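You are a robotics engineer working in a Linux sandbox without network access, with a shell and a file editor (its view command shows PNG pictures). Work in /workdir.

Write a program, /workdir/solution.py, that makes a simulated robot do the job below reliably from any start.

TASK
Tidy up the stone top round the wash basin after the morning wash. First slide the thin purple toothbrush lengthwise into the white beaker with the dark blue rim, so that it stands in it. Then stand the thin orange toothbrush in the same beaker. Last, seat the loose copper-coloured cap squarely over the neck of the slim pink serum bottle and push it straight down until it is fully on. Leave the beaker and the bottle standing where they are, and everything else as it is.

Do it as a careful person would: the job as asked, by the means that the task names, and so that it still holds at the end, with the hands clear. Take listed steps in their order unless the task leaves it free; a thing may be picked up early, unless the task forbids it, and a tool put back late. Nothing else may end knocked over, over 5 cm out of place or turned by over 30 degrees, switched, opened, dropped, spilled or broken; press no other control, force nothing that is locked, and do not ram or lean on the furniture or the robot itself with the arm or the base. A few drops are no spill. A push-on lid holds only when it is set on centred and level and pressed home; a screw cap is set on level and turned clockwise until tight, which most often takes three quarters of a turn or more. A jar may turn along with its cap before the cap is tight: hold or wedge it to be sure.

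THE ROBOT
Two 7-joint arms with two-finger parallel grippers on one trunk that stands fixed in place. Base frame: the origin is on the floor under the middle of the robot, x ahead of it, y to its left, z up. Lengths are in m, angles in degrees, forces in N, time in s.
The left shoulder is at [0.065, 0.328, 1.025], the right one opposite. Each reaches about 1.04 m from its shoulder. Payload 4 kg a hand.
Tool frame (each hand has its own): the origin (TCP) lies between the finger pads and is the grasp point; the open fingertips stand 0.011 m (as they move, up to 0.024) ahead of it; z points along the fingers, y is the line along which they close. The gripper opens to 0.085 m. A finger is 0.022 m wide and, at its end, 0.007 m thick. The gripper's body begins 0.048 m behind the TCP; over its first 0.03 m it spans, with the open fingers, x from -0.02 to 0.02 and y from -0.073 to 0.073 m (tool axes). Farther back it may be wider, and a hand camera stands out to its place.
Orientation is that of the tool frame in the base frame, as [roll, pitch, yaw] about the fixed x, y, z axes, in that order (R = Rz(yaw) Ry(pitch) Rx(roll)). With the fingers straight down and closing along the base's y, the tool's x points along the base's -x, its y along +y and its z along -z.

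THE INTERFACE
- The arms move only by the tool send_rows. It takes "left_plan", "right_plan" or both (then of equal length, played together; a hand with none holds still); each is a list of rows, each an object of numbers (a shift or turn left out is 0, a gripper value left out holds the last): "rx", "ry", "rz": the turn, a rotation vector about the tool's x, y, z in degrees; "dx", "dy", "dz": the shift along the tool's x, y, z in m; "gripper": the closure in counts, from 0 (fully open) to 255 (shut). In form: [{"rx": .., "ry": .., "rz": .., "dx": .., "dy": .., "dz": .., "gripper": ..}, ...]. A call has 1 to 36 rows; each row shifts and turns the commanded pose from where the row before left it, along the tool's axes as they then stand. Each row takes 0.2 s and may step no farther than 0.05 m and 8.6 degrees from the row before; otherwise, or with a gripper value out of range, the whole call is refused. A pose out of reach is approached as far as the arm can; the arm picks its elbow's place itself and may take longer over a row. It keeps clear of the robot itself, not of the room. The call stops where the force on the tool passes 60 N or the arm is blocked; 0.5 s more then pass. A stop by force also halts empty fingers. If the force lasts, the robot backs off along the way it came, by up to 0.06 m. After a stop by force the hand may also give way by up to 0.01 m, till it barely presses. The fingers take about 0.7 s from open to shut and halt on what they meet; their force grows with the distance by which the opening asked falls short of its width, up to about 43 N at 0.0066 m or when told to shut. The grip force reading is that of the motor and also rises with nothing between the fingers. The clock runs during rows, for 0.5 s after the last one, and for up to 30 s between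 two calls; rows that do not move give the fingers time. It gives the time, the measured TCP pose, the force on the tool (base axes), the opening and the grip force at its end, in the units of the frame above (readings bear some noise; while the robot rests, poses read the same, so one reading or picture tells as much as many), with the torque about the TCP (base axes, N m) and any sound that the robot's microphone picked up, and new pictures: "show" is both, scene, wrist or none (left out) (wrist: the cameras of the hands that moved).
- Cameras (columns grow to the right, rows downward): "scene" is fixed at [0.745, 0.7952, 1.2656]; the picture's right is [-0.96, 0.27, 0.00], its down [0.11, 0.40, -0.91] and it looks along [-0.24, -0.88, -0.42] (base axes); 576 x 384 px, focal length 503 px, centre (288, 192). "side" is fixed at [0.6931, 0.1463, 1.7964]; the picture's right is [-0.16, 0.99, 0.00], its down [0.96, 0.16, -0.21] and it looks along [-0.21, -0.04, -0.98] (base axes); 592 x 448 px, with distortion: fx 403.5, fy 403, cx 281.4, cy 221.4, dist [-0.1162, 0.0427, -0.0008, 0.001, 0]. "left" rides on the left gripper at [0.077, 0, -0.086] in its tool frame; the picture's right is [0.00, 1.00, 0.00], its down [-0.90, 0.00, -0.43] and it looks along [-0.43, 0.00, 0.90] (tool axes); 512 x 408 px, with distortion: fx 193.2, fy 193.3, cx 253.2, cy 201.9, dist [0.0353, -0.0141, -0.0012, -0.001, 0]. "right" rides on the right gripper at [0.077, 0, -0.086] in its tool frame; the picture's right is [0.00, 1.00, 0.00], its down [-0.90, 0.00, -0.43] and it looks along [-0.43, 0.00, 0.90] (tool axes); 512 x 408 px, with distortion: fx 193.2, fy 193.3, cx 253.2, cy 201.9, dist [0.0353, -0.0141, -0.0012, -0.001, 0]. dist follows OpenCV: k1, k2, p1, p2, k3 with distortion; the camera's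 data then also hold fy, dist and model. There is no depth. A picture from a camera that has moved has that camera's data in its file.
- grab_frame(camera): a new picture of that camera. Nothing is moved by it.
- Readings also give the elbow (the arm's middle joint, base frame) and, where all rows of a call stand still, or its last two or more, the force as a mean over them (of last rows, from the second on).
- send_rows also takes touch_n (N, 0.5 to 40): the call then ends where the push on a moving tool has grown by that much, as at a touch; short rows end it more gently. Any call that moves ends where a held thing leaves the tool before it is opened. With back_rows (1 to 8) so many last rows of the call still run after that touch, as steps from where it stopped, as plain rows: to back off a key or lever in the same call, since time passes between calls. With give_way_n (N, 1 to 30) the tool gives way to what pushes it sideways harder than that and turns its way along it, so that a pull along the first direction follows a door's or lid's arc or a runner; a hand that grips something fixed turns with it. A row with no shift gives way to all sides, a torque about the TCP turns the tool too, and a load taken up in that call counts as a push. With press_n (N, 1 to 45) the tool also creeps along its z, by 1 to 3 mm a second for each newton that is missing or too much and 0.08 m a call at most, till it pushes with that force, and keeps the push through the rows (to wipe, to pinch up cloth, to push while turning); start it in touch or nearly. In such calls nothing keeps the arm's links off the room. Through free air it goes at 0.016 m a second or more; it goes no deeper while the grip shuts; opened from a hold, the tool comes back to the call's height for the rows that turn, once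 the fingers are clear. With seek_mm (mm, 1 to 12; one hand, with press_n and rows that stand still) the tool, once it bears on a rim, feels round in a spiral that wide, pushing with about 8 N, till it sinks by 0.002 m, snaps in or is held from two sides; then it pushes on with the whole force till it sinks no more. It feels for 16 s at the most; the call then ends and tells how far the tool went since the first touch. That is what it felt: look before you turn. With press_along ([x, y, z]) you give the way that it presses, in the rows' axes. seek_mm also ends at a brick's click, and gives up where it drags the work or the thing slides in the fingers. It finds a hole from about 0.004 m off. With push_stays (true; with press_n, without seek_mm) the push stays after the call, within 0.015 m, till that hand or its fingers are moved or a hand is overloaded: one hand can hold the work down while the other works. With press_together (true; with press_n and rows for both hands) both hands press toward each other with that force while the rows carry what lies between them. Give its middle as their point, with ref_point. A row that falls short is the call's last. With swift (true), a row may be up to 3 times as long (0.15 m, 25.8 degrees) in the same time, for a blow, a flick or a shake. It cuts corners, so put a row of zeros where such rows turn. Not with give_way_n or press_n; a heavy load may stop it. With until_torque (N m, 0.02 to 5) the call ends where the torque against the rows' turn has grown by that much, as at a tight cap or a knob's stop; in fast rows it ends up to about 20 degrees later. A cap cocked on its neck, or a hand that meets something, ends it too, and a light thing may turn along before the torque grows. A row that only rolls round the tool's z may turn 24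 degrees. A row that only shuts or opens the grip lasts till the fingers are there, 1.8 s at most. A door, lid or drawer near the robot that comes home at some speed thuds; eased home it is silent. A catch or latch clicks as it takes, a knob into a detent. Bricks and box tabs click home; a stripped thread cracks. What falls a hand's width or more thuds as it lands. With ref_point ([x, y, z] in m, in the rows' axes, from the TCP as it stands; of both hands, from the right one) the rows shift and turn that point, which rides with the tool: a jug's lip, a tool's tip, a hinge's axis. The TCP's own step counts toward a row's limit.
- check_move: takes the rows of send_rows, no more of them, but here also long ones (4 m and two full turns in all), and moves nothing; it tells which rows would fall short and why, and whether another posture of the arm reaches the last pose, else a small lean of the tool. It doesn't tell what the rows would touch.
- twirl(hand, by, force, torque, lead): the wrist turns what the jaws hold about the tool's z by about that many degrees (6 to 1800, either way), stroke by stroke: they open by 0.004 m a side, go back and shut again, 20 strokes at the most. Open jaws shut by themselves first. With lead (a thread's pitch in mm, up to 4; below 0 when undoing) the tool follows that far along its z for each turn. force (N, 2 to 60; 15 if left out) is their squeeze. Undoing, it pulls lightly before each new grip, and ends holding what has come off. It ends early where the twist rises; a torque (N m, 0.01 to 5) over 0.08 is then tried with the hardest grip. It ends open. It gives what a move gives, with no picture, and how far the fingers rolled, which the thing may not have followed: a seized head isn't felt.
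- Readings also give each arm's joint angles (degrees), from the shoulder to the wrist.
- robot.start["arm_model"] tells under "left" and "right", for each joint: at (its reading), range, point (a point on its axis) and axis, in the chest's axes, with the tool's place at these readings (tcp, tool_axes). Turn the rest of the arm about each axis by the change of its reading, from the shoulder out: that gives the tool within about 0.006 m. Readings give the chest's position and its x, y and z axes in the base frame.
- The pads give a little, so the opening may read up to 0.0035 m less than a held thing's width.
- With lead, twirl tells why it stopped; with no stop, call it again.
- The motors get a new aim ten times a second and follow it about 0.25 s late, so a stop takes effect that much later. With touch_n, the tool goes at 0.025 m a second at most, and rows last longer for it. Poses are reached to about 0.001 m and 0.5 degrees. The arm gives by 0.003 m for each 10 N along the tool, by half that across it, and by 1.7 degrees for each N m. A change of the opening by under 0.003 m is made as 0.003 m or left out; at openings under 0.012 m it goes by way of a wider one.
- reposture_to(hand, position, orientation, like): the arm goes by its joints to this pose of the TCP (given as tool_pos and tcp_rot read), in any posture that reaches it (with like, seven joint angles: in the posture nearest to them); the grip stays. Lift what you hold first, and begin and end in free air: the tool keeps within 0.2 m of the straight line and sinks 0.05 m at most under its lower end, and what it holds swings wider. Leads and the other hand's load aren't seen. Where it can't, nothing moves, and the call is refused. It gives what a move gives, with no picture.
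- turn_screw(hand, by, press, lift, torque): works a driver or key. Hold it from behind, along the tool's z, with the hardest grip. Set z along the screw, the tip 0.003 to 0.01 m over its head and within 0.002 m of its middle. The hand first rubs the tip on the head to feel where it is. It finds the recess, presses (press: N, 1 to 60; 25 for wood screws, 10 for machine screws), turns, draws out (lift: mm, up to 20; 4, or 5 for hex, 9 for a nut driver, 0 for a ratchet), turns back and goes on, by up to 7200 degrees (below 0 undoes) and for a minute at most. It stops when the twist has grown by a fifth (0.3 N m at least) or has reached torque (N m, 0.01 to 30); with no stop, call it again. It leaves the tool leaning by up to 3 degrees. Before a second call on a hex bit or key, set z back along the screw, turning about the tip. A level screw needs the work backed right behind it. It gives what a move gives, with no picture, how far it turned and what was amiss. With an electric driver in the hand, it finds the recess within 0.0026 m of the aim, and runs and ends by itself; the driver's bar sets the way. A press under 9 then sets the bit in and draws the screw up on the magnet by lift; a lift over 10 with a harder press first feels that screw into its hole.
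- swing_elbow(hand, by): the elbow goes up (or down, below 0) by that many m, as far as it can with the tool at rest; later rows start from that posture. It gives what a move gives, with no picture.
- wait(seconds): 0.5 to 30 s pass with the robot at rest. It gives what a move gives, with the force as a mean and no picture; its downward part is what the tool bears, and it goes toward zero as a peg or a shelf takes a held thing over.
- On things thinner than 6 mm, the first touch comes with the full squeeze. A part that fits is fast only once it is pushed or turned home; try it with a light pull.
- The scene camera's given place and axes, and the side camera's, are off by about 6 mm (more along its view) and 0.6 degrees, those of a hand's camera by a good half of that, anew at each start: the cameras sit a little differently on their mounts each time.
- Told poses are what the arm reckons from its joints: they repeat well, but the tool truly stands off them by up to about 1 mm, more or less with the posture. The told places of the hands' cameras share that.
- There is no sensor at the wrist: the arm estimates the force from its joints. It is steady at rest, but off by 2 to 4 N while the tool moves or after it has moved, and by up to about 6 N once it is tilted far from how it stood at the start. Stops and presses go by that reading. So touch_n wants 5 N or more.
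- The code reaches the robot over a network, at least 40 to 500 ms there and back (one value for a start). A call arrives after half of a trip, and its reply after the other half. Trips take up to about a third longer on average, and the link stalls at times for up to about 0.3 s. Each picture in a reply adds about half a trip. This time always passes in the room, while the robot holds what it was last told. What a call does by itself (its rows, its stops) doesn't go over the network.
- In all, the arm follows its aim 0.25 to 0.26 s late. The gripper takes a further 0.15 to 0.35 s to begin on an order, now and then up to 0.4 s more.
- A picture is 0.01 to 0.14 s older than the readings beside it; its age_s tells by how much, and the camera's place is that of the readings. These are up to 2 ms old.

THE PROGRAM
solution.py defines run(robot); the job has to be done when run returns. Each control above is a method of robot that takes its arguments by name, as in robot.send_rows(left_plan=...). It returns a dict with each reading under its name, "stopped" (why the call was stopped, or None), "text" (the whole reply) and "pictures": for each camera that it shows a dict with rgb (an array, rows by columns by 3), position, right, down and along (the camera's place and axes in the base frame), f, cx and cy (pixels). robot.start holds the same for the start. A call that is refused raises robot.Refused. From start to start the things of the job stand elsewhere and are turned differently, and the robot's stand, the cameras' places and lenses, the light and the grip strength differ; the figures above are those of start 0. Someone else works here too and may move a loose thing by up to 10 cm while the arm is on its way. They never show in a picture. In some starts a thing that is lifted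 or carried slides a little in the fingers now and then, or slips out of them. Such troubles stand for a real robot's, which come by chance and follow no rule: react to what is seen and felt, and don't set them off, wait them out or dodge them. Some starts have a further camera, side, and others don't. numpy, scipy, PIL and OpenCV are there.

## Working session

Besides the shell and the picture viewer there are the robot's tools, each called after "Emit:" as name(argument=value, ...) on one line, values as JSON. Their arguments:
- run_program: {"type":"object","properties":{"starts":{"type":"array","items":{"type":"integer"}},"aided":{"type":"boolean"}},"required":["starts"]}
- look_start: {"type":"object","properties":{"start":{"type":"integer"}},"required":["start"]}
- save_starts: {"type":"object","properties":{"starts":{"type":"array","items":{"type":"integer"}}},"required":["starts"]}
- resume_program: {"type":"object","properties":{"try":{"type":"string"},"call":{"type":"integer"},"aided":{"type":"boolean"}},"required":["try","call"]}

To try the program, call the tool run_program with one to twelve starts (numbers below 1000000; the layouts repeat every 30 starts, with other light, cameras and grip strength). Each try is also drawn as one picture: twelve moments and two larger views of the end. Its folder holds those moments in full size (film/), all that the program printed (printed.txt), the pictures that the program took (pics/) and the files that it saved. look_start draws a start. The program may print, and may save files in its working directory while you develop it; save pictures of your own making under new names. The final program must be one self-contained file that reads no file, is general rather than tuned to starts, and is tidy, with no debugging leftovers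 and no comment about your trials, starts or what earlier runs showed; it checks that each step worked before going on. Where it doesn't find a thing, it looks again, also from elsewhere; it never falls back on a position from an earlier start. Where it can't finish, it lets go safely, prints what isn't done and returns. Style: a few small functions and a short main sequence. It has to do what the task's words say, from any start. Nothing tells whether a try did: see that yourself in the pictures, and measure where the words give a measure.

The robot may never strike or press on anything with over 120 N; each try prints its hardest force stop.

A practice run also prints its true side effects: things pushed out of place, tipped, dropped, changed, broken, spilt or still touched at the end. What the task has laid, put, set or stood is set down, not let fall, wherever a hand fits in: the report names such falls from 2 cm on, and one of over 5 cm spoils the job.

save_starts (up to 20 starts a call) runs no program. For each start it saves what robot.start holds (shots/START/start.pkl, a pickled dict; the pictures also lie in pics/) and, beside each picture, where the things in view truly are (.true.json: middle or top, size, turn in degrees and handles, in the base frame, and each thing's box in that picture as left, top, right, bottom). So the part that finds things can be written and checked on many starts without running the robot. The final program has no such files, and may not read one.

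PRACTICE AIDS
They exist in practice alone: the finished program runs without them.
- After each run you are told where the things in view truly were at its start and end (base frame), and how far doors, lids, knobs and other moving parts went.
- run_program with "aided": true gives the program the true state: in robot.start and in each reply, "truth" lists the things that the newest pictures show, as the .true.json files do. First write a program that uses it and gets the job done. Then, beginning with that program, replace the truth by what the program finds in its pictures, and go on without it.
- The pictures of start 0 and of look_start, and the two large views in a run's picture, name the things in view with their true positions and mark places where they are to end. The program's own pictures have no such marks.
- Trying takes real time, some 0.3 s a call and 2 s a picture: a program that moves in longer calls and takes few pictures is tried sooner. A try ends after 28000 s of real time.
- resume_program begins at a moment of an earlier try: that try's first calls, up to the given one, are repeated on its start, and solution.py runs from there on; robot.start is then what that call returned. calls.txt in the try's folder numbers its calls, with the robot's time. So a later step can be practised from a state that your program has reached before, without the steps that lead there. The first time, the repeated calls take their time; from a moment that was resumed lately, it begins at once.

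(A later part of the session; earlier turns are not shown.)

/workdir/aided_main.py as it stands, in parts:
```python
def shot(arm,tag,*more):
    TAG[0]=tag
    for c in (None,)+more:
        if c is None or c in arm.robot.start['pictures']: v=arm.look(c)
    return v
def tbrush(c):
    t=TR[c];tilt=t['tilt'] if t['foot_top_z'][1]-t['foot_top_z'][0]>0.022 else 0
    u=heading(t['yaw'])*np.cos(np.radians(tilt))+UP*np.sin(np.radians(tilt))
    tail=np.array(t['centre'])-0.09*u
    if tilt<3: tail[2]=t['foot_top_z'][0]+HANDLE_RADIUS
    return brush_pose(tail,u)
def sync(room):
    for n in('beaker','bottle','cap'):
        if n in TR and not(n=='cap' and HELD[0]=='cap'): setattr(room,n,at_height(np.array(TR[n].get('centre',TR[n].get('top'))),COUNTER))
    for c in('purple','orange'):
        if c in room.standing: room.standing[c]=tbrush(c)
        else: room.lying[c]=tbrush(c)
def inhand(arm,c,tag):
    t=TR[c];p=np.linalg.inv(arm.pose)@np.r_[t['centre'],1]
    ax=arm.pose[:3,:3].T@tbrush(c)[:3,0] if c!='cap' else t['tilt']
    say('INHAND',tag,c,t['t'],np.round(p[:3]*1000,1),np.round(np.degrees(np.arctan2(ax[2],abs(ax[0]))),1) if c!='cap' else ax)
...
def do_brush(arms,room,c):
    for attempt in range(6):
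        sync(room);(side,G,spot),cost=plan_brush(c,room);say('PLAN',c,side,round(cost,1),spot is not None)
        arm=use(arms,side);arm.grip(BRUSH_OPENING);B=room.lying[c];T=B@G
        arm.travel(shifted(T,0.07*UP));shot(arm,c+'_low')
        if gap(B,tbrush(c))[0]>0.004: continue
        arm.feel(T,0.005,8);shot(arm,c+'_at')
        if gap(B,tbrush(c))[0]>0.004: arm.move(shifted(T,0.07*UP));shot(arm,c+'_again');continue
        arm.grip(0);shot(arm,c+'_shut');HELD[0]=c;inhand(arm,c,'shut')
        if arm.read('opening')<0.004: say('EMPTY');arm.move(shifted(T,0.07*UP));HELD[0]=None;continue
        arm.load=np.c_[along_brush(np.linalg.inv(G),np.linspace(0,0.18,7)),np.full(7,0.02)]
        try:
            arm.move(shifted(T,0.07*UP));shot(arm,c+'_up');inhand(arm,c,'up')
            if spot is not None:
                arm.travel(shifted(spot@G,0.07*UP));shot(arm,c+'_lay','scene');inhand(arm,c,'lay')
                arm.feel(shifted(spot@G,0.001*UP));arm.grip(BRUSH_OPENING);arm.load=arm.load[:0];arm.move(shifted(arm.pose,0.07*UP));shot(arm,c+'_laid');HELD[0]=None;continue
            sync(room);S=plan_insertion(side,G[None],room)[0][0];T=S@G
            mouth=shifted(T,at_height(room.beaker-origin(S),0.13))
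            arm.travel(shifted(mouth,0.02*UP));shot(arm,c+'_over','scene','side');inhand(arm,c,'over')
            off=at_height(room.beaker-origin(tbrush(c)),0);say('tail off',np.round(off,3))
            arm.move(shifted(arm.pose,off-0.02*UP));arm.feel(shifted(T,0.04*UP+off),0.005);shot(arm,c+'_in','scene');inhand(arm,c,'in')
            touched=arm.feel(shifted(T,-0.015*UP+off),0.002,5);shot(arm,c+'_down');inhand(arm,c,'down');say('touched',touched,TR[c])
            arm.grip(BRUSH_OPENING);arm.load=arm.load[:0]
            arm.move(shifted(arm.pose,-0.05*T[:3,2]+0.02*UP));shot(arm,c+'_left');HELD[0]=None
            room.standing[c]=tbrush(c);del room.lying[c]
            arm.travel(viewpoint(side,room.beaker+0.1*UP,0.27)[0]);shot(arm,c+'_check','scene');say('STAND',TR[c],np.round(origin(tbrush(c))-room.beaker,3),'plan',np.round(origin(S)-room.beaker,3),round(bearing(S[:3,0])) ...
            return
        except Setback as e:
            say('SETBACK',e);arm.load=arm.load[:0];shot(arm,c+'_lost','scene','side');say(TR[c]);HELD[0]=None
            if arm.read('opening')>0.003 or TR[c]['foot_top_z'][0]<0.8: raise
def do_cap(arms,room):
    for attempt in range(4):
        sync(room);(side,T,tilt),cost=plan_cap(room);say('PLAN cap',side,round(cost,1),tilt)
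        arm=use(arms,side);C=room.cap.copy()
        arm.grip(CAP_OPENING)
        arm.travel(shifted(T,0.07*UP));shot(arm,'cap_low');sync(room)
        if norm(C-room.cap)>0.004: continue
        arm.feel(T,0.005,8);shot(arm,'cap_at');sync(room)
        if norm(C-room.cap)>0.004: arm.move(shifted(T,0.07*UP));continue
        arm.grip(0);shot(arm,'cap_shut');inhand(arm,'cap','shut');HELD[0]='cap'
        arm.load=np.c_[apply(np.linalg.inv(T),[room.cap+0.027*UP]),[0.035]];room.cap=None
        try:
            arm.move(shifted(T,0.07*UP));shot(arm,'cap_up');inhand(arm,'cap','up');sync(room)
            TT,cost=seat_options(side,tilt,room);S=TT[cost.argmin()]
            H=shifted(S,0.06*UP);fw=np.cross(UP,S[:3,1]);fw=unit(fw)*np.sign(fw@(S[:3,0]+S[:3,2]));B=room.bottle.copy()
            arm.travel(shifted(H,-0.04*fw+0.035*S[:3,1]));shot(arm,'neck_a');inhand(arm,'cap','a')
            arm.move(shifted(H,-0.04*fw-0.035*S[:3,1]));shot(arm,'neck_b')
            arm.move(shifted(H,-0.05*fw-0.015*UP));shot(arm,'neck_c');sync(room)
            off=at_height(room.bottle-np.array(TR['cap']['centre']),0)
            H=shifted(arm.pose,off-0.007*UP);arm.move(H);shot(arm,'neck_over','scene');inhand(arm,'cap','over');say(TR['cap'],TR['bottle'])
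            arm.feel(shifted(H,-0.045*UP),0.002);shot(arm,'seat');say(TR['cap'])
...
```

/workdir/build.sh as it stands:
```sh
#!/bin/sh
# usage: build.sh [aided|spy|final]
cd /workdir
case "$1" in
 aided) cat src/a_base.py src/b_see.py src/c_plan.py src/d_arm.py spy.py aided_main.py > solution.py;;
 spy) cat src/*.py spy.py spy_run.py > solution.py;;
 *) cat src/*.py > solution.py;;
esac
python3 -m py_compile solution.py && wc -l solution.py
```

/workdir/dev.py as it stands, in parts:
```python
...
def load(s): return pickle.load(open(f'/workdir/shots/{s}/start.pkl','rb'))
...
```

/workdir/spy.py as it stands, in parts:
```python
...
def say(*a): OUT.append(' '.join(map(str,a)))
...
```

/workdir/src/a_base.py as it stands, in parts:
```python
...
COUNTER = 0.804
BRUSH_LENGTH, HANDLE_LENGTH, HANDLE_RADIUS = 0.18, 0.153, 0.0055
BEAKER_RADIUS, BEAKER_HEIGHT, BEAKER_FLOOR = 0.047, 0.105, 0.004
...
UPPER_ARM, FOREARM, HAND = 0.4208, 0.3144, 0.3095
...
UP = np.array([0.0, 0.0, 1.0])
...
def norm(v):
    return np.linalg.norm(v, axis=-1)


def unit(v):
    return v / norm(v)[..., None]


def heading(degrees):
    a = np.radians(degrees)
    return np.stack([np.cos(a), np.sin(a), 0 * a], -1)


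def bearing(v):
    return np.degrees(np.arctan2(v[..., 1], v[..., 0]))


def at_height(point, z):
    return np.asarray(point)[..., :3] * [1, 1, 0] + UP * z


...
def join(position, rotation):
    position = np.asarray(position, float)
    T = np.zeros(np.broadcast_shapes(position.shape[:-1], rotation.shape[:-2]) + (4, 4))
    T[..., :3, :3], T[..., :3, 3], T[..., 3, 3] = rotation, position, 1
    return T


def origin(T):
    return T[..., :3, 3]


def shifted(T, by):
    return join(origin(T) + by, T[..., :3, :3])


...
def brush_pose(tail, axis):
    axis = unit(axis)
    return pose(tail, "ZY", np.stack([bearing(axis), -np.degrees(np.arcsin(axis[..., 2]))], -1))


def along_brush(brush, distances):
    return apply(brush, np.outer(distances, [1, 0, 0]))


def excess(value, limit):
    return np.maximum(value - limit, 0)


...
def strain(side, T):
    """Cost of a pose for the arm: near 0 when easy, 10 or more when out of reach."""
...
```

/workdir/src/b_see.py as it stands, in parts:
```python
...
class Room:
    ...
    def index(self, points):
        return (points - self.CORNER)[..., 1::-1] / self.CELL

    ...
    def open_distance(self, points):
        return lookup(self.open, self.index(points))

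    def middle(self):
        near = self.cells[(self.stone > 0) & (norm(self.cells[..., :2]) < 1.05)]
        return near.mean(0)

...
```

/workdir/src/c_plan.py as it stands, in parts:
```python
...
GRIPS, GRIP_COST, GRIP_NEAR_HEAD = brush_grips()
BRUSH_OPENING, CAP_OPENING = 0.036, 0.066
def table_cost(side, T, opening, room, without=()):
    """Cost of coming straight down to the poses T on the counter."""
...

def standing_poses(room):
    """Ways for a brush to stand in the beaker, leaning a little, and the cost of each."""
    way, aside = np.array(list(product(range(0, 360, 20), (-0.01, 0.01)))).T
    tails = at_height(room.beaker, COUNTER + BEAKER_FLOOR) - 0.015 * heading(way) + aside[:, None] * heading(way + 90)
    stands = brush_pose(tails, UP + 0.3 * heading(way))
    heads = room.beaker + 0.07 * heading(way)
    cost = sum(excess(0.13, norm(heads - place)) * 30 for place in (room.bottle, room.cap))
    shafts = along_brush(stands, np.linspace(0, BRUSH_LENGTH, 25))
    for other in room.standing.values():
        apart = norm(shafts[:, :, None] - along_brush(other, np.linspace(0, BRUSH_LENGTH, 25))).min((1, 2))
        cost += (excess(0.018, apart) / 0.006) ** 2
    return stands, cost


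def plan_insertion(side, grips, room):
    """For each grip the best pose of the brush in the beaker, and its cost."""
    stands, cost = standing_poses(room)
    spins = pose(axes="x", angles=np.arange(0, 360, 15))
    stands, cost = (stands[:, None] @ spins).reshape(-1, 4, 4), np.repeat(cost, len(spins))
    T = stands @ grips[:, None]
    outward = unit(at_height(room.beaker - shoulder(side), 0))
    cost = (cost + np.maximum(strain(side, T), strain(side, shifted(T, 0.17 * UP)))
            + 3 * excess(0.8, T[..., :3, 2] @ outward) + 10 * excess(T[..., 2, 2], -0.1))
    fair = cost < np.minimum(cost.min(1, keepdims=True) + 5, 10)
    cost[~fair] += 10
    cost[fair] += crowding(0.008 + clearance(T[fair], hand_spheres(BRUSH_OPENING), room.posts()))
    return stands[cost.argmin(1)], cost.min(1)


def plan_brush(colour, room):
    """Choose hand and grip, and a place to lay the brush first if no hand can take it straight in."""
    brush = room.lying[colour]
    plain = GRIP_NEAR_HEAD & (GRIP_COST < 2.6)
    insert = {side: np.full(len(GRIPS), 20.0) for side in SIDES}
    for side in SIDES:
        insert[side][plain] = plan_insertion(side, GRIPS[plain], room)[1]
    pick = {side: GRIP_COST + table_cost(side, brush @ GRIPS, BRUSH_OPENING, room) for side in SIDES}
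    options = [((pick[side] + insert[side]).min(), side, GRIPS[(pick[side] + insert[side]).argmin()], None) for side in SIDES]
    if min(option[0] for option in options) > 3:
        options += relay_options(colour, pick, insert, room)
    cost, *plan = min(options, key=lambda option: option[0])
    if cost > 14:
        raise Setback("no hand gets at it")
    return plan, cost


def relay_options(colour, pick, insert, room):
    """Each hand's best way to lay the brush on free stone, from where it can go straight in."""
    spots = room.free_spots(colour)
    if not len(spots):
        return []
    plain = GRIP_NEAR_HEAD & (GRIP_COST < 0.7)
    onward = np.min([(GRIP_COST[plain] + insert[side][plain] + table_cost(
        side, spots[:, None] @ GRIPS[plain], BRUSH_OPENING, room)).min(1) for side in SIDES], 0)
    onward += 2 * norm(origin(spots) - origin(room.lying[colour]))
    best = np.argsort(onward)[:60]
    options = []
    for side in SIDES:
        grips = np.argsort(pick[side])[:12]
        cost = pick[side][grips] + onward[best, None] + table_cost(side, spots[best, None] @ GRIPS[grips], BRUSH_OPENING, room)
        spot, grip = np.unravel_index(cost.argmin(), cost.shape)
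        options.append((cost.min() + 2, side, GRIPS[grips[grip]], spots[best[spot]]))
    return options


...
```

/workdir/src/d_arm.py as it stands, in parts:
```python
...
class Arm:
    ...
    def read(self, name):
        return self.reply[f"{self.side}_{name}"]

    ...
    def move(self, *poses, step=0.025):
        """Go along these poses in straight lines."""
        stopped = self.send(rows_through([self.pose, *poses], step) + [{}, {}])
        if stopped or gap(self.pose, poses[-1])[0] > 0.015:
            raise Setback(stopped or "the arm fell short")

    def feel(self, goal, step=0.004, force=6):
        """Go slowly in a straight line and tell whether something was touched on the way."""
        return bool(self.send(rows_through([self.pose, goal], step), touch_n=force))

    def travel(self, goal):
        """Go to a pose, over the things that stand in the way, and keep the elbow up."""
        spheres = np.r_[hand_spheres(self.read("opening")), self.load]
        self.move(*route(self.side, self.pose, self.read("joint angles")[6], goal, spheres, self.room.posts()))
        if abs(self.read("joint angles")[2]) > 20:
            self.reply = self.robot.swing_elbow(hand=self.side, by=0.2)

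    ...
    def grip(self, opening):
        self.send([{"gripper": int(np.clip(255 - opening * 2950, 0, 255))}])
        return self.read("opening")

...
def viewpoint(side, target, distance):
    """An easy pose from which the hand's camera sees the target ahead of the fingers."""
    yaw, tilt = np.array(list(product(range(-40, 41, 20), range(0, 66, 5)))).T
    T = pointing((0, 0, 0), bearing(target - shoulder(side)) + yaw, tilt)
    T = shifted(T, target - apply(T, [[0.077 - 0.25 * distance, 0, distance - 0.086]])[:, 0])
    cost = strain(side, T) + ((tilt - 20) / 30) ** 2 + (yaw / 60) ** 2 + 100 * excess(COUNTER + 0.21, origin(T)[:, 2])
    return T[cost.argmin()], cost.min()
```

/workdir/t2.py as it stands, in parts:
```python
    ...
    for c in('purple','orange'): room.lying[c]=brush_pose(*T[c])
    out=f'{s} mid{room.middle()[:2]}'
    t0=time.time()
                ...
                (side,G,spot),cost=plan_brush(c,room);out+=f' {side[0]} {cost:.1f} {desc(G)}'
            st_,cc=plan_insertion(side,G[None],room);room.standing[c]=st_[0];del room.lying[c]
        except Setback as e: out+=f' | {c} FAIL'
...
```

View /workdir/tmp/a.png

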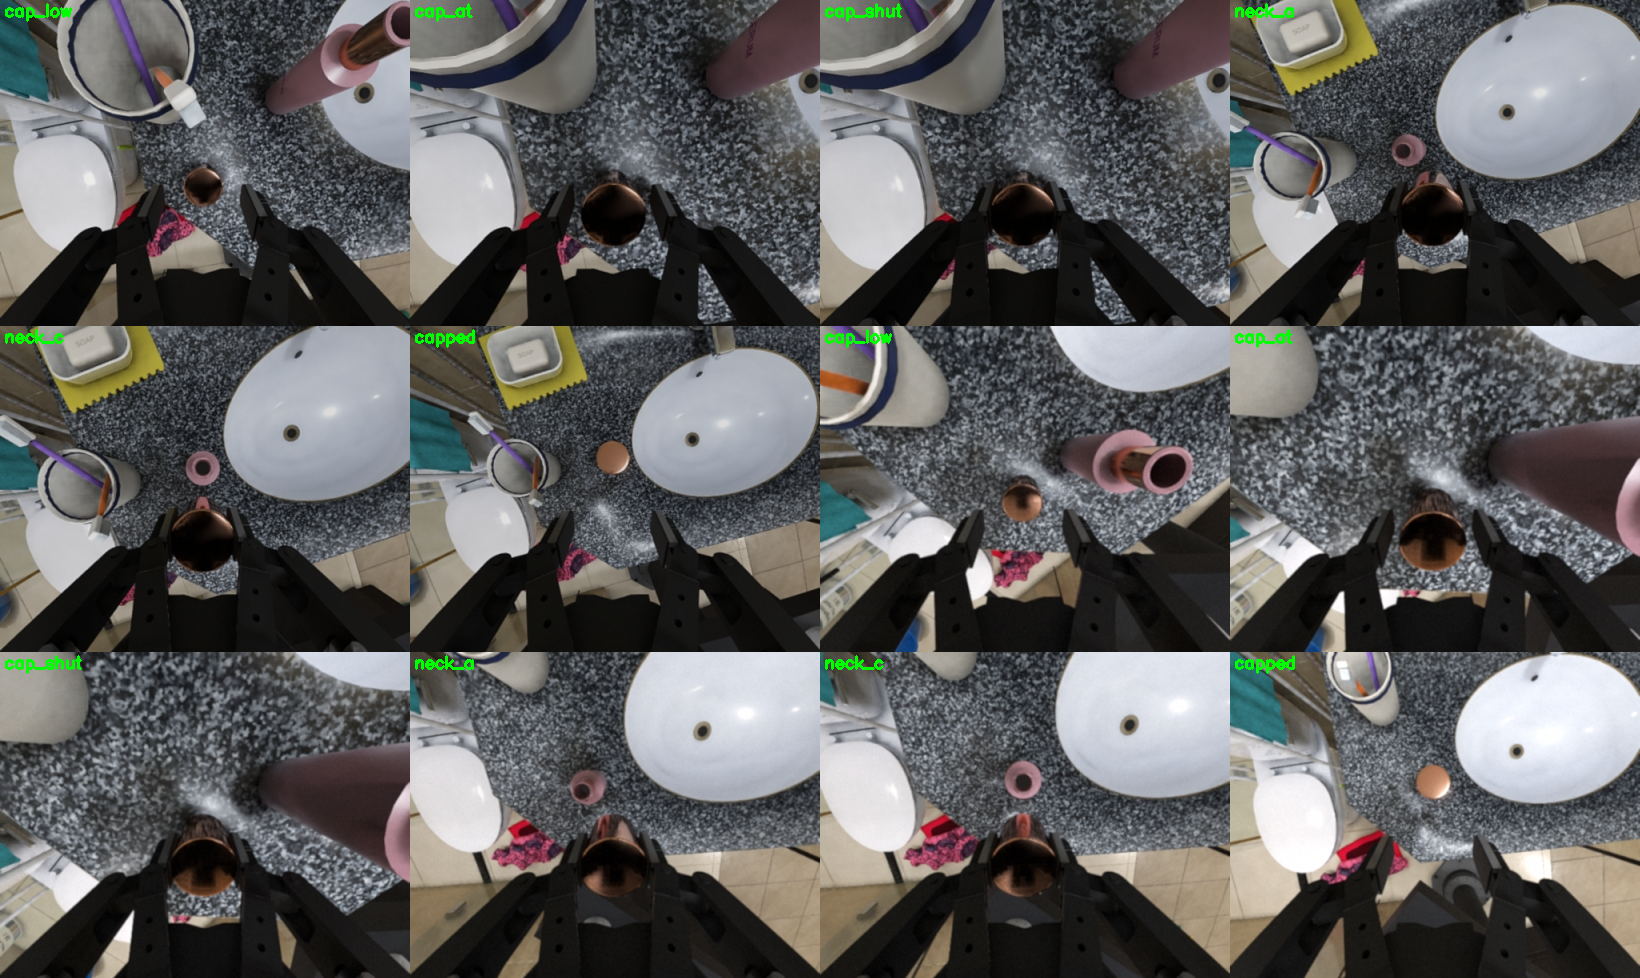

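```bash
cd /workdir && python3 - <<'EOF'
p='src/c_plan.py';s=open(p).read()
a=s.index("def standing_poses");b=s.index("def plan_insertion")
s=s[:a]+'''def lying_cost(side, T, room):
    """Cost of the poses T at a lying brush; the wrist keeps well off walls and what hangs on them."""
    wrist = origin(T) - HAND * T[..., :3, 2]
    return table_cost(side, T, BRUSH_OPENING, room) + (excess(0.15, room.open_distance(wrist)) / 0.035) ** 2


def standing_poses(room):
    """Ways for a brush to stand in the beaker, leaning a little, and the cost of each."""
    way, aside = np.array(list(product(range(0, 360, 15), (-0.02, 0, 0.02)))).T
    tails = at_height(room.beaker, COUNTER + BEAKER_FLOOR) - 0.013 * heading(way) + aside[:, None] * heading(way + 90)
    stands = brush_pose(tails, UP + 0.27 * heading(way))
    heads = room.beaker + 0.07 * heading(way)
    cost = 100 * np.abs(aside) * (not room.standing)
    cost += sum(excess(0.13, norm(heads - place)) * 30 for place in (room.bottle, room.cap))
    shafts = along_brush(stands, np.linspace(0, BRUSH_LENGTH, 40))
    for other in room.standing.values():
        apart = norm(shafts[:, :, None] - along_brush(other, np.linspace(0, BRUSH_LENGTH, 40))).min((1, 2))
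        cost += (excess(0.022, apart) / 0.003) ** 2
    return stands, cost


'''+s[b:]
s=s.replace("GRIP_COST + table_cost(side, brush @ GRIPS, BRUSH_OPENING, room)","GRIP_COST + lying_cost(side, brush @ GRIPS, room)")
s=s.replace("""insert[side][plain] + table_cost(
        side, spots[:, None] @ GRIPS[plain], BRUSH_OPENING, room))""","""insert[side][plain] + lying_cost(
        side, spots[:, None] @ GRIPS[plain], room))""")
s=s.replace("table_cost(side, spots[best, None] @ GRIPS[grips], BRUSH_OPENING, room)","lying_cost(side, spots[best, None] @ GRIPS[grips], room)")
s=s.replace("strain(side, shifted(T, 0.17 * UP)))","strain(side, shifted(T, 0.15 * stands[:, :3, 0])))")
open(p,'w').write(s)
p='t2.py';s=open(p).read()
s=s.replace("room.standing[c]=st_[0];del room.lying[c]","w=bearing(st_[0][:3,0]);room.standing[c]=brush_pose(room.beaker-0.034*heading(w)+0.008*UP,UP+0.7*heading(w));del room.lying[c];out+=f' way{w:.0f} {cc[0]:.1f}'")
s=s.replace("f'{s} mid{room.middle()[:2]}'","f'{s}'")
open(p,'w').write(s)
EOF
python3 t2.py
```

```text
0 | p l 3.1 s=0.075 roll=0 lean=0 flip=0 RELAY[0.58 0.2 ]-80 l 0.6 s=0.136 roll=0 lean=0 flip=0 way15 0.3 | o l 1.1 s=0.136 roll=0 lean=0 flip=0 way15 0.7 | cap l 0.1 tilt 10 2.3s
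1 | p l 0.3 s=0.136 roll=0 lean=0 flip=0 way30 0.0 | o r 1.9 s=0.136 roll=0 lean=0 flip=0 way30 1.6 | cap l 0.1 tilt 20 1.7s
2 | p l 0.3 s=0.136 roll=0 lean=0 flip=0 way30 0.0 | o l 1.2 s=0.136 roll=0 lean=0 flip=0 way30 0.8 | cap l 0.1 tilt 10 1.5s
3 | p l 0.6 s=0.136 roll=0 lean=0 flip=0 way-60 0.1 | o r 1.2 s=0.136 roll=0 lean=0 flip=0 way-60 0.9 | cap l 6.6 tilt 30 1.5s
4 | p r 0.5 s=0.136 roll=0 lean=0 flip=0 way-30 0.2 | o r 3.4 s=0.050 roll=0 lean=0 flip=0 RELAY[ 0.64 -0.41]120 r 0.8 s=0.136 roll=0 lean=0 flip=0 way-30 0.5 | cap l 0.6 tilt 35 2.3s
5 | p l 0.3 s=0.136 roll=0 lean=0 flip=0 way45 0.0 | o l 2.7 s=0.136 roll=0 lean=15 flip=0 way45 1.8 | cap l 0.0 tilt 10 1.7s
6 | p l 0.3 s=0.136 roll=0 lean=0 flip=0 way-60 0.1 | o r 1.1 s=0.136 roll=0 lean=0 flip=0 way120 0.8 | cap l 0.0 tilt 5 1.8s
7 | p l 0.4 s=0.136 roll=0 lean=0 flip=0 way45 0.1 | o r 1.8 s=0.136 roll=0 lean=0 flip=0 way45 1.5 | cap l 1.0 tilt 40 1.5s
8 | p r 0.3 s=0.136 roll=0 lean=0 flip=0 way-15 0.1 | o r 0.7 s=0.136 roll=0 lean=0 flip=0 way-15 0.5 | cap l 0.0 tilt 10 1.6s
9 | p l 1.1 s=0.136 roll=0 lean=0 flip=0 way90 0.2 | o l 1.4 s=0.136 roll=0 lean=0 flip=0 way90 1.1 | cap l 0.7 tilt 5 1.3s
10 | p l 0.6 s=0.136 roll=0 lean=0 flip=0 way-60 0.3 | o r 1.1 s=0.136 roll=0 lean=0 flip=0 way120 0.8 | cap l 0.4 tilt 20 1.3s
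11 | p r 0.3 s=0.136 roll=0 lean=0 flip=0 way90 0.1 | o r 0.7 s=0.136 roll=0 lean=0 flip=0 way90 0.5 | cap l 0.8 tilt 25 1.4s
12 | p l 0.5 s=0.136 roll=0 lean=0 flip=0 way30 0.2 | o l 1.1 s=0.136 roll=0 lean=0 flip=0 way30 0.8 | cap l 1.8 tilt 10 1.3s
13 | p l 0.5 s=0.136 roll=0 lean=0 flip=0 way-30 0.1 | o r 1.6 s=0.136 roll=0 lean=-15 flip=0 way-30 0.9 | cap l 0.4 tilt 30 1.3s
14 | p l 0.3 s=0.136 roll=0 lean=0 flip=0 way30 0.0 | o l 1.6 s=0.136 roll=-10 lean=0 flip=0 way30 0.5 | cap l 0.6 tilt 30 1.4s
15 | p l 1.2 s=0.136 roll=10 lean=0 flip=0 way45 0.0 | o r 2.3 s=0.136 roll=0 lean=-15 flip=0 way-135 1.6 | cap l 0.1 tilt 15 1.4s
16 | p l 0.3 s=0.136 roll=0 lean=0 flip=0 way-30 0.0 | o r 3.1 s=0.100 roll=0 lean=0 flip=180 RELAY[ 0.55 -0.2 ]80 l 0.7 s=0.136 roll=0 lean=0 flip=0 way-30 0.5 | cap l 0.4 tilt 25 2.3s
17 | p l 0.3 s=0.136 roll=0 lean=0 flip=0 way30 0.0 | o l 3.2 s=0.136 roll=0 lean=15 flip=0 way30 1.9 | cap l 0.0 tilt 10 1.7s
18 | p l 0.8 s=0.136 roll=0 lean=0 flip=180 way-45 0.5 | o l 1.4 s=0.136 roll=0 lean=-15 flip=180 way-45 0.8 | cap l 0.0 tilt 15 2.1s
19 | p l 0.8 s=0.136 roll=0 lean=0 flip=180 way15 0.5 | o r 1.7 s=0.136 roll=0 lean=0 flip=180 way15 1.5 | cap l 0.3 tilt 20 1.4s
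20 | p l 0.4 s=0.136 roll=0 lean=0 flip=0 way0 0.1 | o r 1.0 s=0.136 roll=0 lean=0 flip=0 way0 0.8 | cap l 0.8 tilt 40 1.5s
21 | p l 0.3 s=0.136 roll=0 lean=0 flip=0 way30 0.0 | o r 3.3 s=0.100 roll=0 lean=0 flip=180 RELAY[ 0.55 -0.2 ]80 l 0.7 s=0.136 roll=0 lean=0 flip=0 way30 0.5 | cap l 0.4 tilt 25 2.1s
22 | p l 0.7 s=0.136 roll=0 lean=0 flip=180 way-30 0.4 | o r 1.0 s=0.136 roll=0 lean=0 flip=0 way-30 0.8 | cap l 0.1 tilt 20 1.3s
23 | p r 0.4 s=0.136 roll=0 lean=0 flip=0 way-30 0.1 | o r 0.7 s=0.136 roll=0 lean=0 flip=0 way-30 0.5 | cap l 0.1 tilt 20 1.3s
24 | p r 0.4 s=0.136 roll=0 lean=0 flip=0 way-30 0.1 | o r 5.6 s=0.050 roll=0 lean=15 flip=180 RELAY[ 0.39 -0.48]60 r 1.1 s=0.136 roll=0 lean=0 flip=0 way-30 0.9 | cap r 0.8 tilt 25 2.1s
25 | p l 0.3 s=0.136 roll=0 lean=0 flip=0 way30 0.1 | o r 1.4 s=0.136 roll=0 lean=0 flip=0 way30 1.2 | cap l 0.0 tilt 10 1.4s
26 | p l 0.4 s=0.136 roll=0 lean=0 flip=0 way30 0.0 | o r 3.1 s=0.100 roll=0 lean=0 flip=0 RELAY[ 0.58 -0.17]80 l 0.8 s=0.136 roll=0 lean=0 flip=0 way30 0.4 | cap l 0.1 tilt 20 2.1s
27 | p l 1.0 s=0.136 roll=0 lean=0 flip=180 way-15 0.7 | o r 3.3 s=0.100 roll=0 lean=0 flip=0 RELAY[ 0.58 -0.37]-20 r 1.0 s=0.136 roll=0 lean=0 flip=0 way-15 0.7 | cap l 0.0 tilt 10 2.1s
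28 | p l 0.3 s=0.136 roll=0 lean=0 flip=0 way-45 0.0 | o r 1.0 s=0.136 roll=0 lean=0 flip=0 way-45 0.7 | cap l 0.0 tilt 10 1.4s
29 | p l 0.3 s=0.136 roll=0 lean=0 flip=0 way45 0.1 | o r 2.4 s=0.136 roll=0 lean=-15 flip=0 way-120 1.4 | cap l 0.0 tilt 15 1.3s
```

```bash
cd /workdir && python3 - <<'EOF'
p='aided_main.py';s=open(p).read()
a=s.index("            sync(room);S=plan_insertion");b=s.index("            arm.grip(BRUSH_OPENING);arm.load=arm.load[:0]\n")
s=s[:a]+'''            arm.travel(viewpoint(side,room.beaker+0.1*UP,0.25)[0]);shot(arm,c+'_view','scene','side');inhand(arm,c,'view')
            for k in range(3):
                sync(room);B0=room.beaker.copy();S=plan_insertion(side,G[None],room)[0][0];T=S@G;ax=S[:3,0]
                arm.travel(shifted(T,0.145*ax));shot(arm,c+'_over','scene','side');inhand(arm,c,'over');sync(room)
                H=np.linalg.inv(arm.pose)@tbrush(c);u=H[:3,0]*[1,0,1];u=unit(u);H0=np.linalg.inv(G)
                t=origin(H)*[1,0,1]+[0,origin(H0)[1],0];R=Rotation.align_vectors([u],[unit(H0[:3,0]*[1,0,1])])[0].as_matrix()
                G1=np.linalg.inv(join(t,R@H0[:3,:3]));d=norm(t-origin(H0));say('slid',round(d,4));G=G1
                if d<0.006 and norm(B0-room.beaker)<0.003: break
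            T=S@G;arm.move(shifted(T,0.135*ax));arm.feel(shifted(T,0.04*ax),0.005);shot(arm,c+'_in','scene');inhand(arm,c,'in')
            touched=arm.feel(shifted(T,-0.015*ax),0.002,5);shot(arm,c+'_down');inhand(arm,c,'down');say('touched',touched,TR[c])
'''+s[b:]
s=s.replace("""        arm.grip(CAP_OPENING)
        arm.travel(shifted(T,0.07*UP))""","""        arm.grip(CAP_OPENING)
        arm.travel(viewpoint(side,room.bottle+0.1*UP,0.25)[0]);shot(arm,'bottle_look')
        arm.travel(shifted(T,0.07*UP))""")
s=s.replace("shot(arm,'cap_up');","shot(arm,'cap_up','scene');")
s=s.replace("""    u=heading(t['yaw'])*np.cos(np.radians(tilt))+UP*np.sin(np.radians(tilt))
""","""    if tilt>3: tilt=np.degrees(np.arcsin(np.sin(np.radians(tilt)))) if tilt>70 else tilt
    u=heading(t['yaw'])*np.cos(np.radians(tilt))+UP*np.sin(np.radians(tilt))
""")
open(p,'w').write(s)
EOF
./build.sh aided
```

```text
664 solution.py
```

Emit:
run_program(starts=[0,3,4,5,9,13,16,19,21,23,24,27], aided=true)

```text
start 0: the program ran to its end; ended at 222 s after 129 calls; force stops 0; side effects: none; picture: runs/008_start0/film.png
truly, at the start (base frame, m): toothbrush middle [0.625, 0.152, 0.812], turned -2.0 degrees; white beaker top [0.801, 0.227, 0.808], turned -81.0 degrees; toothbrush middle [0.509, -0.111, 0.812], turned -96.0 degrees; serum bottle middle [0.678, 0.222, 0.871], turned -158.0 degrees; serum cap middle [0.651, 0.3, 0.831], turned -90.0 degrees
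truly, at the end (base frame, m): toothbrush middle [0.816, 0.243, 0.886], turned 27.0 degrees; white beaker top [0.801, 0.227, 0.808], turned -81.0 degrees; toothbrush middle [0.82, 0.23, 0.888], turned 27.0 degrees; serum bottle middle [0.678, 0.222, 0.871], turned -158.0 degrees; serum cap middle [0.678, 0.222, 0.937], turned -80.0 degrees; toothbrush beaker middle [0.801, 0.227, 0.857], turned -81.0 degrees; face mask sachet middle [0.572, -0.578, 0.878], turned 180.0 degrees
truly, parts that move: switch box cover turns from 0 (shut) to 120 (open) degrees: -0 at the start, -0 to -0 on the way, -0 at the end; basin tap lever turns from 0 (shut) to 25 (open) degrees: -0 at the start, -0 to -0 on the way, -0 at the end; vanity left door turns from 0 (shut) to 100 (open) degrees: 0 at the start, 0 to 0 on the way, 0 at the end; vanity right door turns from 0 (shut) to 84 (open) degrees: 0 at the start, 0 to 0 on the way, 0 at the end

start 3: the program ran to its end; ended at 182 s after 112 calls; force stops 0; side effects: none; picture: runs/008_start3/film.png
truly, at the start (base frame, m): toothbrush middle [0.568, -0.03, 0.812], turned -63.0 degrees; white beaker top [0.672, 0.182, 0.808], turned -135.0 degrees; toothbrush middle [0.526, -0.289, 0.812], turned -113.0 degrees; serum bottle middle [0.834, 0.144, 0.871], turned -85.0 degrees; toothbrush beaker middle [0.672, 0.182, 0.857], turned -135.0 degrees; serum cap middle [0.69, 0.284, 0.831], turned -90.0 degrees
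truly, at the end (base frame, m): toothbrush middle [0.687, 0.172, 0.887], turned -47.0 degrees; white beaker top [0.672, 0.182, 0.808], turned -135.0 degrees; toothbrush middle [0.679, 0.16, 0.885], turned -47.0 degrees; serum bottle middle [0.834, 0.144, 0.871], turned -85.0 degrees; serum cap middle [0.834, 0.144, 0.937], turned -69.0 degrees; toothbrush beaker middle [0.672, 0.182, 0.857], turned -135.0 degrees; soap bar middle [1.033, 0.263, 0.824], turned -90.0 degrees; soap dish middle [1.033, 0.263, 0.825], turned -90.0 degrees; silicone soap mat middle [1.045, 0.259, 0.806], turned -86.0 degrees; basin tap lever middle [0.989, -0.133, 0.9], turned to -0.0 degrees (shut 0.0, open 25.0)
truly, parts that move: basin tap lever turns from 0 (shut) to 25 (open) degrees: -0 at the start, -0 to -0 on the way, -0 at the end; vanity left door turns from 0 (shut) to 100 (open) degrees: 0 at the start, 0 to 0 on the way, 0 at the end; vanity right door turns from 0 (shut) to 84 (open) degrees: 0 at the start, 0 to 0 on the way, 0 at the end

start 4: the program ran to its end; ended at 240 s after 154 calls; force stops 0; side effects: none; picture: runs/008_start4/film.png
truly, at the start (base frame, m): toothbrush middle [0.535, 0.054, 0.812], turned 83.0 degrees; white beaker top [0.848, 0.203, 0.808], turned 121.0 degrees; toothbrush middle [0.621, -0.503, 0.812], turned -98.0 degrees; serum bottle middle [0.708, 0.234, 0.871], turned 72.0 degrees; serum cap middle [0.69, 0.17, 0.831], turned -90.0 degrees; toothbrush beaker middle [0.848, 0.203, 0.857], turned 121.0 degrees
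truly, at the end (base frame, m): toothbrush middle [0.865, 0.196, 0.887], turned -32.0 degrees; white beaker top [0.848, 0.203, 0.808], turned 121.0 degrees; toothbrush middle [0.858, 0.185, 0.889], turned -31.0 degrees; serum bottle middle [0.708, 0.234, 0.871], turned 72.0 degrees; serum cap middle [0.708, 0.234, 0.937], turned -165.0 degrees; toothbrush beaker middle [0.848, 0.203, 0.857], turned 121.0 degrees
truly, parts that move: vanity left door turns from 0 (shut) to 100 (open) degrees: 0 at the start, 0 to 0 on the way, 0 at the end; basin tap lever turns from 0 (shut) to 25 (open) degrees: -0 at the start, -0 to -0 on the way, -0 at the end

start 5: the program ran to its end; ended at 74 s after 41 calls; force stops 0; side effects: none; picture: runs/008_start5/film.png
truly, at the start (base frame, m): toothbrush middle [0.363, 0.437, 0.812], turned 124.0 degrees; white beaker top [0.47, 0.732, 0.808], turned -48.0 degrees; toothbrush middle [0.711, 0.077, 0.812], turned -49.0 degrees; serum bottle middle [0.505, 0.564, 0.871], turned -103.0 degrees; serum cap middle [0.423, 0.623, 0.831], turned -45.0 degrees; toothbrush beaker middle [0.47, 0.732, 0.857], turned -48.0 degrees
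truly, at the end (base frame, m): toothbrush middle [0.48, 0.747, 0.887], turned 41.0 degrees; white beaker top [0.471, 0.732, 0.808], turned -48.0 degrees; toothbrush middle [0.711, 0.077, 0.812], turned -49.0 degrees; serum bottle middle [0.505, 0.564, 0.871], turned -103.0 degrees; face mask sachet middle [0.919, -0.039, 0.878], turned -135.0 degrees; face mask sachet middle [0.928, -0.043, 0.879], turned -135.0 degrees; eye drop box middle [0.981, 0.094, 0.835], turned -20.0 degrees; small perfume cap middle [0.986, 0.149, 0.858], turned -25.0 degrees; small perfume bottle middle [0.986, 0.149, 0.834], turned -25.0 degrees; hair oil bottle middle [1.029, 0.077, 0.884], turned -35.0 degrees; hair oil cap middle [1.029, 0.077, 0.954], turned -35.0 degrees; make-up sponge middle [1.047, 0.144, 0.893]; round perfume cap middle [1.025, 0.217, 0.863], turned -45.0 degrees; round perfume bottle middle [1.025, 0.217, 0.835], turned -45.0 degrees; face cream jar lid middle [1.061, 0.139, 0.866], turned -15.0 degrees; face cream jar middle [1.061, 0.139, 0.838], turned -15.0 degrees
truly, parts that move: vanity left door turns from 0 (shut) to 100 (open) degrees: 0 at the start, 0 to 0 on the way, 0 at the end; basin tap lever turns from 0 (shut) to 25 (open) degrees: -0 at the start, -0 to -0 on the way, -0 at the end; shampoo pump slides from 0 (shut) to 14 (open) mm: -0 at the start, -0 to -0 on the way, -0 at the end
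GAVE UP the arm fell short

start 9: the program ran to its end; ended at 153 s after 74 calls; force stops 0; side effects: none; picture: runs/008_start9/film.png
truly, at the start (base frame, m): toothbrush middle [0.401, 0.433, 0.812], turned 171.0 degrees; white beaker top [0.523, 0.665, 0.808], turned 50.0 degrees; toothbrush middle [0.69, 0.166, 0.812], turned 93.0 degrees; serum bottle middle [0.448, 0.56, 0.871], turned 66.0 degrees; toothbrush beaker middle [0.523, 0.665, 0.857], turned 50.0 degrees; serum cap middle [0.42, 0.626, 0.831], turned -45.0 degrees; soap bar middle [0.677, 0.854, 0.824], turned -45.0 degrees; soap dish middle [0.677, 0.854, 0.825], turned -45.0 degrees
truly, at the end (base frame, m): toothbrush middle [0.521, 0.687, 0.885], turned 74.0 degrees; white beaker top [0.523, 0.665, 0.808], turned 50.0 degrees; toothbrush middle [0.532, 0.68, 0.887], turned 73.0 degrees; serum bottle middle [0.448, 0.56, 0.871], turned 66.0 degrees; serum cap middle [0.42, 0.626, 0.831], turned -45.0 degrees; toothbrush beaker middle [0.523, 0.665, 0.857], turned 50.0 degrees; soap bar middle [0.677, 0.854, 0.824], turned -45.0 degrees; soap dish middle [0.677, 0.854, 0.825], turned -45.0 degrees; silicone soap mat middle [0.689, 0.86, 0.806], turned -41.0 degrees
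truly, parts that move: vanity left door turns from 0 (shut) to 100 (open) degrees: 0 at the start, 0 to 0 on the way, 0 at the end; basin tap lever turns from 0 (shut) to 25 (open) degrees: -0 at the start, -0 to -0 on the way, -0 at the end
GAVE UP the arm fell short

start 13: the program ran to its end; ended at 198 s after 121 calls; force stops 0; side effects: orange toothbrush was dropped, not set down; picture: runs/008_start13/film.png
truly, at the start (base frame, m): toothbrush middle [0.572, 0.091, 0.812], turned -165.0 degrees; white beaker top [0.82, 0.108, 0.808], turned -90.0 degrees; toothbrush middle [0.573, -0.526, 0.812], turned 49.0 degrees; serum bottle middle [0.821, 0.198, 0.871], turned 61.0 degrees
truly, at the end (base frame, m): toothbrush middle [0.838, 0.102, 0.887], turned -27.0 degrees; white beaker top [0.82, 0.108, 0.808], turned -89.0 degrees; toothbrush middle [0.761, -0.151, 0.656], turned 96.0 degrees; serum bottle middle [0.821, 0.198, 0.871], turned 61.0 degrees; serum cap middle [0.821, 0.198, 0.937], turned -170.0 degrees; toothbrush beaker middle [0.82, 0.108, 0.857], turned -89.0 degrees; soap bar middle [1.033, 0.137, 0.824], turned -90.0 degrees; soap dish middle [1.033, 0.137, 0.825], turned -90.0 degrees; silicone soap mat middle [1.045, 0.133, 0.806], turned -86.0 degrees; basin tap lever middle [0.989, -0.133, 0.9], turned to -0.0 degrees (shut 0.0, open 25.0)
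truly, parts that move: switch box cover turns from 0 (shut) to 120 (open) degrees: -0 at the start, -0 to -0 on the way, -0 at the end; vanity left door turns from 0 (shut) to 100 (open) degrees: 0 at the start, 0 to 0 on the way, 0 at the end; basin tap lever turns from 0 (shut) to 25 (open) degrees: -0 at the start, -0 to -0 on the way, -0 at the end

start 16: the program ran to its end; ended at 202 s after 121 calls; force stops 0; side effects: none; picture: runs/008_start16/film.png
truly, at the start (base frame, m): toothbrush middle [0.536, 0.222, 0.812], turned 71.0 degrees; white beaker top [0.803, 0.365, 0.808], turned -157.0 degrees; toothbrush middle [0.557, -0.358, 0.812], turned -140.0 degrees; serum bottle middle [0.709, 0.211, 0.871], turned 103.0 degrees
truly, at the end (base frame, m): toothbrush middle [0.822, 0.361, 0.887], turned -21.0 degrees; white beaker top [0.804, 0.365, 0.808], turned -157.0 degrees; toothbrush middle [0.818, 0.35, 0.888], turned -21.0 degrees; serum bottle middle [0.71, 0.211, 0.871], turned 103.0 degrees; serum cap middle [0.71, 0.211, 0.937], turned -60.0 degrees; toothbrush beaker middle [0.804, 0.365, 0.857], turned -157.0 degrees; face mask sachet middle [0.572, -0.528, 0.878], turned 180.0 degrees; face mask sachet middle [0.575, -0.537, 0.879], turned 180.0 degrees; switch box cover middle [0.685, -0.504, 1.219], turned to -0.0 degrees (shut 0.0, open 120.0)
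truly, parts that move: switch box cover turns from 0 (shut) to 120 (open) degrees: -0 at the start, -0 to -0 on the way, -0 at the end; basin tap lever turns from 0 (shut) to 25 (open) degrees: -0 at the start, -0 to -0 on the way, -0 at the end

start 19: the program ran to its end; ended at 222 s after 123 calls; force stops 0; side effects: none; picture: runs/008_start19/film.png
truly, at the start (base frame, m): toothbrush middle [0.565, 0.007, 0.812], turned -178.0 degrees; white beaker top [0.834, 0.239, 0.808], turned 72.0 degrees; toothbrush middle [0.592, -0.418, 0.812], turned 136.0 degrees; serum bottle middle [0.728, 0.282, 0.871], turned -74.0 degrees; serum cap middle [0.658, 0.25, 0.831], turned -90.0 degrees
truly, at the end (base frame, m): toothbrush middle [0.852, 0.238, 0.887], turned 1.0 degrees; white beaker top [0.834, 0.239, 0.808], turned 72.0 degrees; toothbrush middle [0.851, 0.218, 0.89], turned -6.0 degrees; serum bottle middle [0.728, 0.281, 0.871], turned -73.0 degrees; serum cap middle [0.728, 0.281, 0.937], turned -70.0 degrees; toothbrush beaker middle [0.834, 0.239, 0.857], turned 72.0 degrees; soap bar middle [1.001, 0.229, 0.824], turned -90.0 degrees; soap dish middle [1.001, 0.229, 0.825], turned -90.0 degrees; silicone soap mat middle [1.013, 0.225, 0.806], turned -86.0 degrees
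truly, parts that move: switch box cover turns from 0 (shut) to 120 (open) degrees: -0 at the start, -0 to -0 on the way, -0 at the end; vanity left door turns from 0 (shut) to 100 (open) degrees: 0 at the start, 0 to 0 on the way, 0 at the end; basin tap lever turns from 0 (shut) to 25 (open) degrees: -0 at the start, -0 to -0 on the way, -0 at the end; shampoo pump slides from 0 (shut) to 14 (open) mm: -0 at the start, -0 to -0 on the way, -0 at the end; cream cleaner bottle lid turns from 0 (shut) to 150 (open) degrees: -0 at the start, -0 to -0 on the way, -0 at the end

start 21: the program ran to its end; ended at 108 s after 56 calls; force stops 0; side effects: orange toothbrush is still touched; picture: runs/008_start21/film.png
truly, at the start (base frame, m): toothbrush middle [0.572, 0.136, 0.812], turned 112.0 degrees; white beaker top [0.863, 0.306, 0.808], turned -141.0 degrees; toothbrush middle [0.597, -0.41, 0.812], turned -162.0 degrees; serum bottle middle [0.667, 0.146, 0.871], turned 172.0 degrees; serum cap middle [0.69, 0.217, 0.831], turned -90.0 degrees; toothbrush beaker middle [0.863, 0.306, 0.857], turned -141.0 degrees
truly, at the end (base frame, m): toothbrush middle [0.886, 0.303, 0.885], turned 19.0 degrees; white beaker top [0.864, 0.306, 0.808], turned -141.0 degrees; toothbrush middle [0.891, 0.275, 1.129], turned -110.0 degrees; serum bottle middle [0.667, 0.146, 0.871], turned 172.0 degrees; toothbrush beaker middle [0.864, 0.306, 0.857], turned -141.0 degrees; serum cap middle [0.69, 0.217, 0.831], turned -90.0 degrees; soap bar middle [1.033, 0.196, 0.824], turned -90.0 degrees; soap dish middle [1.033, 0.196, 0.825], turned -90.0 degrees; silicone soap mat middle [1.045, 0.192, 0.806], turned -86.0 degrees; basin tap lever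 middle [0.989, -0.083, 0.9], turned to -0.0 degrees (shut 0.0, open 25.0); shampoo pump middle [0.919, 0.685, 1.155], slid to -0.0 (shut 0.0, open 0.014)
truly, parts that move: switch box cover turns from 0 (shut) to 120 (open) degrees: -0 at the start, -0 to -0 on the way, -0 at the end; vanity left door turns from 0 (shut) to 100 (open) degrees: 0 at the start, 0 to 0 on the way, 0 at the end; shampoo pump slides from 0 (shut) to 14 (open) mm: -0 at the start, -0 to -0 on the way, -0 at the end; basin tap lever turns from 0 (shut) to 25 (open) degrees: -0 at the start, -0 to -0 on the way, -0 at the end
GAVE UP the arm fell short

start 23: the program ran to its end; ended at 192 s after 110 calls; force stops 0; side effects: none; picture: runs/008_start23/film.png
truly, at the start (base frame, m): toothbrush middle [0.551, -0.168, 0.812], turned -118.0 degrees; white beaker top [0.812, 0.172, 0.808], turned -143.0 degrees; toothbrush middle [0.604, -0.354, 0.812], turned -99.0 degrees; serum bottle middle [0.772, 0.291, 0.871], turned 68.0 degrees; serum cap middle [0.69, 0.203, 0.831], turned -90.0 degrees; toothbrush beaker middle [0.812, 0.172, 0.857], turned -143.0 degrees
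truly, at the end (base frame, m): toothbrush middle [0.83, 0.171, 0.887], turned -19.0 degrees; white beaker top [0.812, 0.172, 0.808], turned -143.0 degrees; toothbrush middle [0.828, 0.155, 0.885], turned -20.0 degrees; serum bottle middle [0.773, 0.29, 0.871], turned 68.0 degrees; serum cap middle [0.773, 0.29, 0.937], turned -79.0 degrees; toothbrush beaker middle [0.812, 0.172, 0.857], turned -143.0 degrees; shampoo bottle middle [0.927, 0.633, 1.022], turned -15.0 degrees; soap bar middle [1.033, 0.182, 0.824], turned -90.0 degrees; soap dish middle [1.033, 0.182, 0.825], turned -90.0 degrees; silicone soap mat middle [1.045, 0.178, 0.806], turned -86.0 degrees
truly, parts that move: vanity left door turns from 0 (shut) to 100 (open) degrees: 0 at the start, 0 to 0 on the way, 0 at the end; basin tap lever turns from 0 (shut) to 25 (open) degrees: -0 at the start, -0 to -0 on the way, -0 at the end; shampoo pump slides from 0 (shut) to 14 (open) mm: -0 at the start, -0 to -0 on the way, -0 at the end

start 24: the program ran to its end; ended at 172 s after 104 calls; force stops 0; side effects: none; picture: runs/008_start24/film.png
truly, at the start (base frame, m): toothbrush middle [0.273, -0.518, 0.812], turned 54.0 degrees; white beaker top [0.766, -0.418, 0.808], turned -161.0 degrees; toothbrush middle [0.18, -0.725, 0.812], turned -128.0 degrees; serum bottle middle [0.569, -0.439, 0.871], turned -23.0 degrees; serum cap middle [0.643, -0.404, 0.831], turned -135.0 degrees; basin tap lever middle [0.641, -0.828, 0.9], turned to -0.0 degrees (shut 0.0, open 25.0); toothbrush beaker middle [0.766, -0.418, 0.857], turned -161.0 degrees
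truly, at the end (base frame, m): toothbrush middle [0.784, -0.422, 0.887], turned -32.0 degrees; white beaker top [0.766, -0.418, 0.808], turned -160.0 degrees; toothbrush middle [0.778, -0.431, 0.887], turned -32.0 degrees; serum bottle middle [0.57, -0.439, 0.871], turned -25.0 degrees; serum cap middle [0.57, -0.439, 0.937], turned -60.0 degrees; toothbrush beaker middle [0.766, -0.418, 0.857], turned -160.0 degrees
truly, parts that move: basin tap lever turns from 0 (shut) to 25 (open) degrees: -0 at the start, -0 to -0 on the way, -0 at the end; vanity left door turns from 0 (shut) to 100 (open) degrees: 0 at the start, 0 to 0 on the way, 0 at the end; shampoo pump slides from 0 (shut) to 14 (open) mm: -0 at the start, -0 to -0 on the way, -0 at the end; cream cleaner bottle lid turns from 0 (shut) to 150 (open) degrees: -0 at the start, -0 to -0 on the way, -0 at the end

start 27: the program ran to its end; ended at 271 s after 134 calls; force stops 0; side effects: none; picture: runs/008_start27/film.png
truly, at the start (base frame, m): toothbrush middle [0.569, -0.032, 0.812], turned 69.0 degrees; white beaker top [0.793, 0.156, 0.808], turned -154.0 degrees; toothbrush middle [0.558, -0.466, 0.812], turned -101.0 degrees; serum bottle middle [0.67, 0.096, 0.871], turned -90.0 degrees; serum cap middle [0.69, 0.196, 0.831], turned -90.0 degrees
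truly, at the end (base frame, m): toothbrush middle [0.81, 0.15, 0.887], turned -33.0 degrees; white beaker top [0.793, 0.156, 0.808], turned -154.0 degrees; toothbrush middle [0.804, 0.14, 0.887], turned -32.0 degrees; serum bottle middle [0.67, 0.096, 0.871], turned -89.0 degrees; serum cap middle [0.67, 0.096, 0.937], turned -75.0 degrees; toothbrush beaker middle [0.793, 0.156, 0.857], turned -154.0 degrees
truly, parts that move: switch box cover turns from 0 (shut) to 120 (open) degrees: -0 at the start, -0 to -0 on the way, -0 at the end; basin tap lever turns from 0 (shut) to 25 (open) degrees: -0 at the start, -0 to -0 on the way, -0 at the end; vanity left door turns from 0 (shut) to 100 (open) degrees: 0 at the start, 0 to 0 on the way, 0 at the end
```

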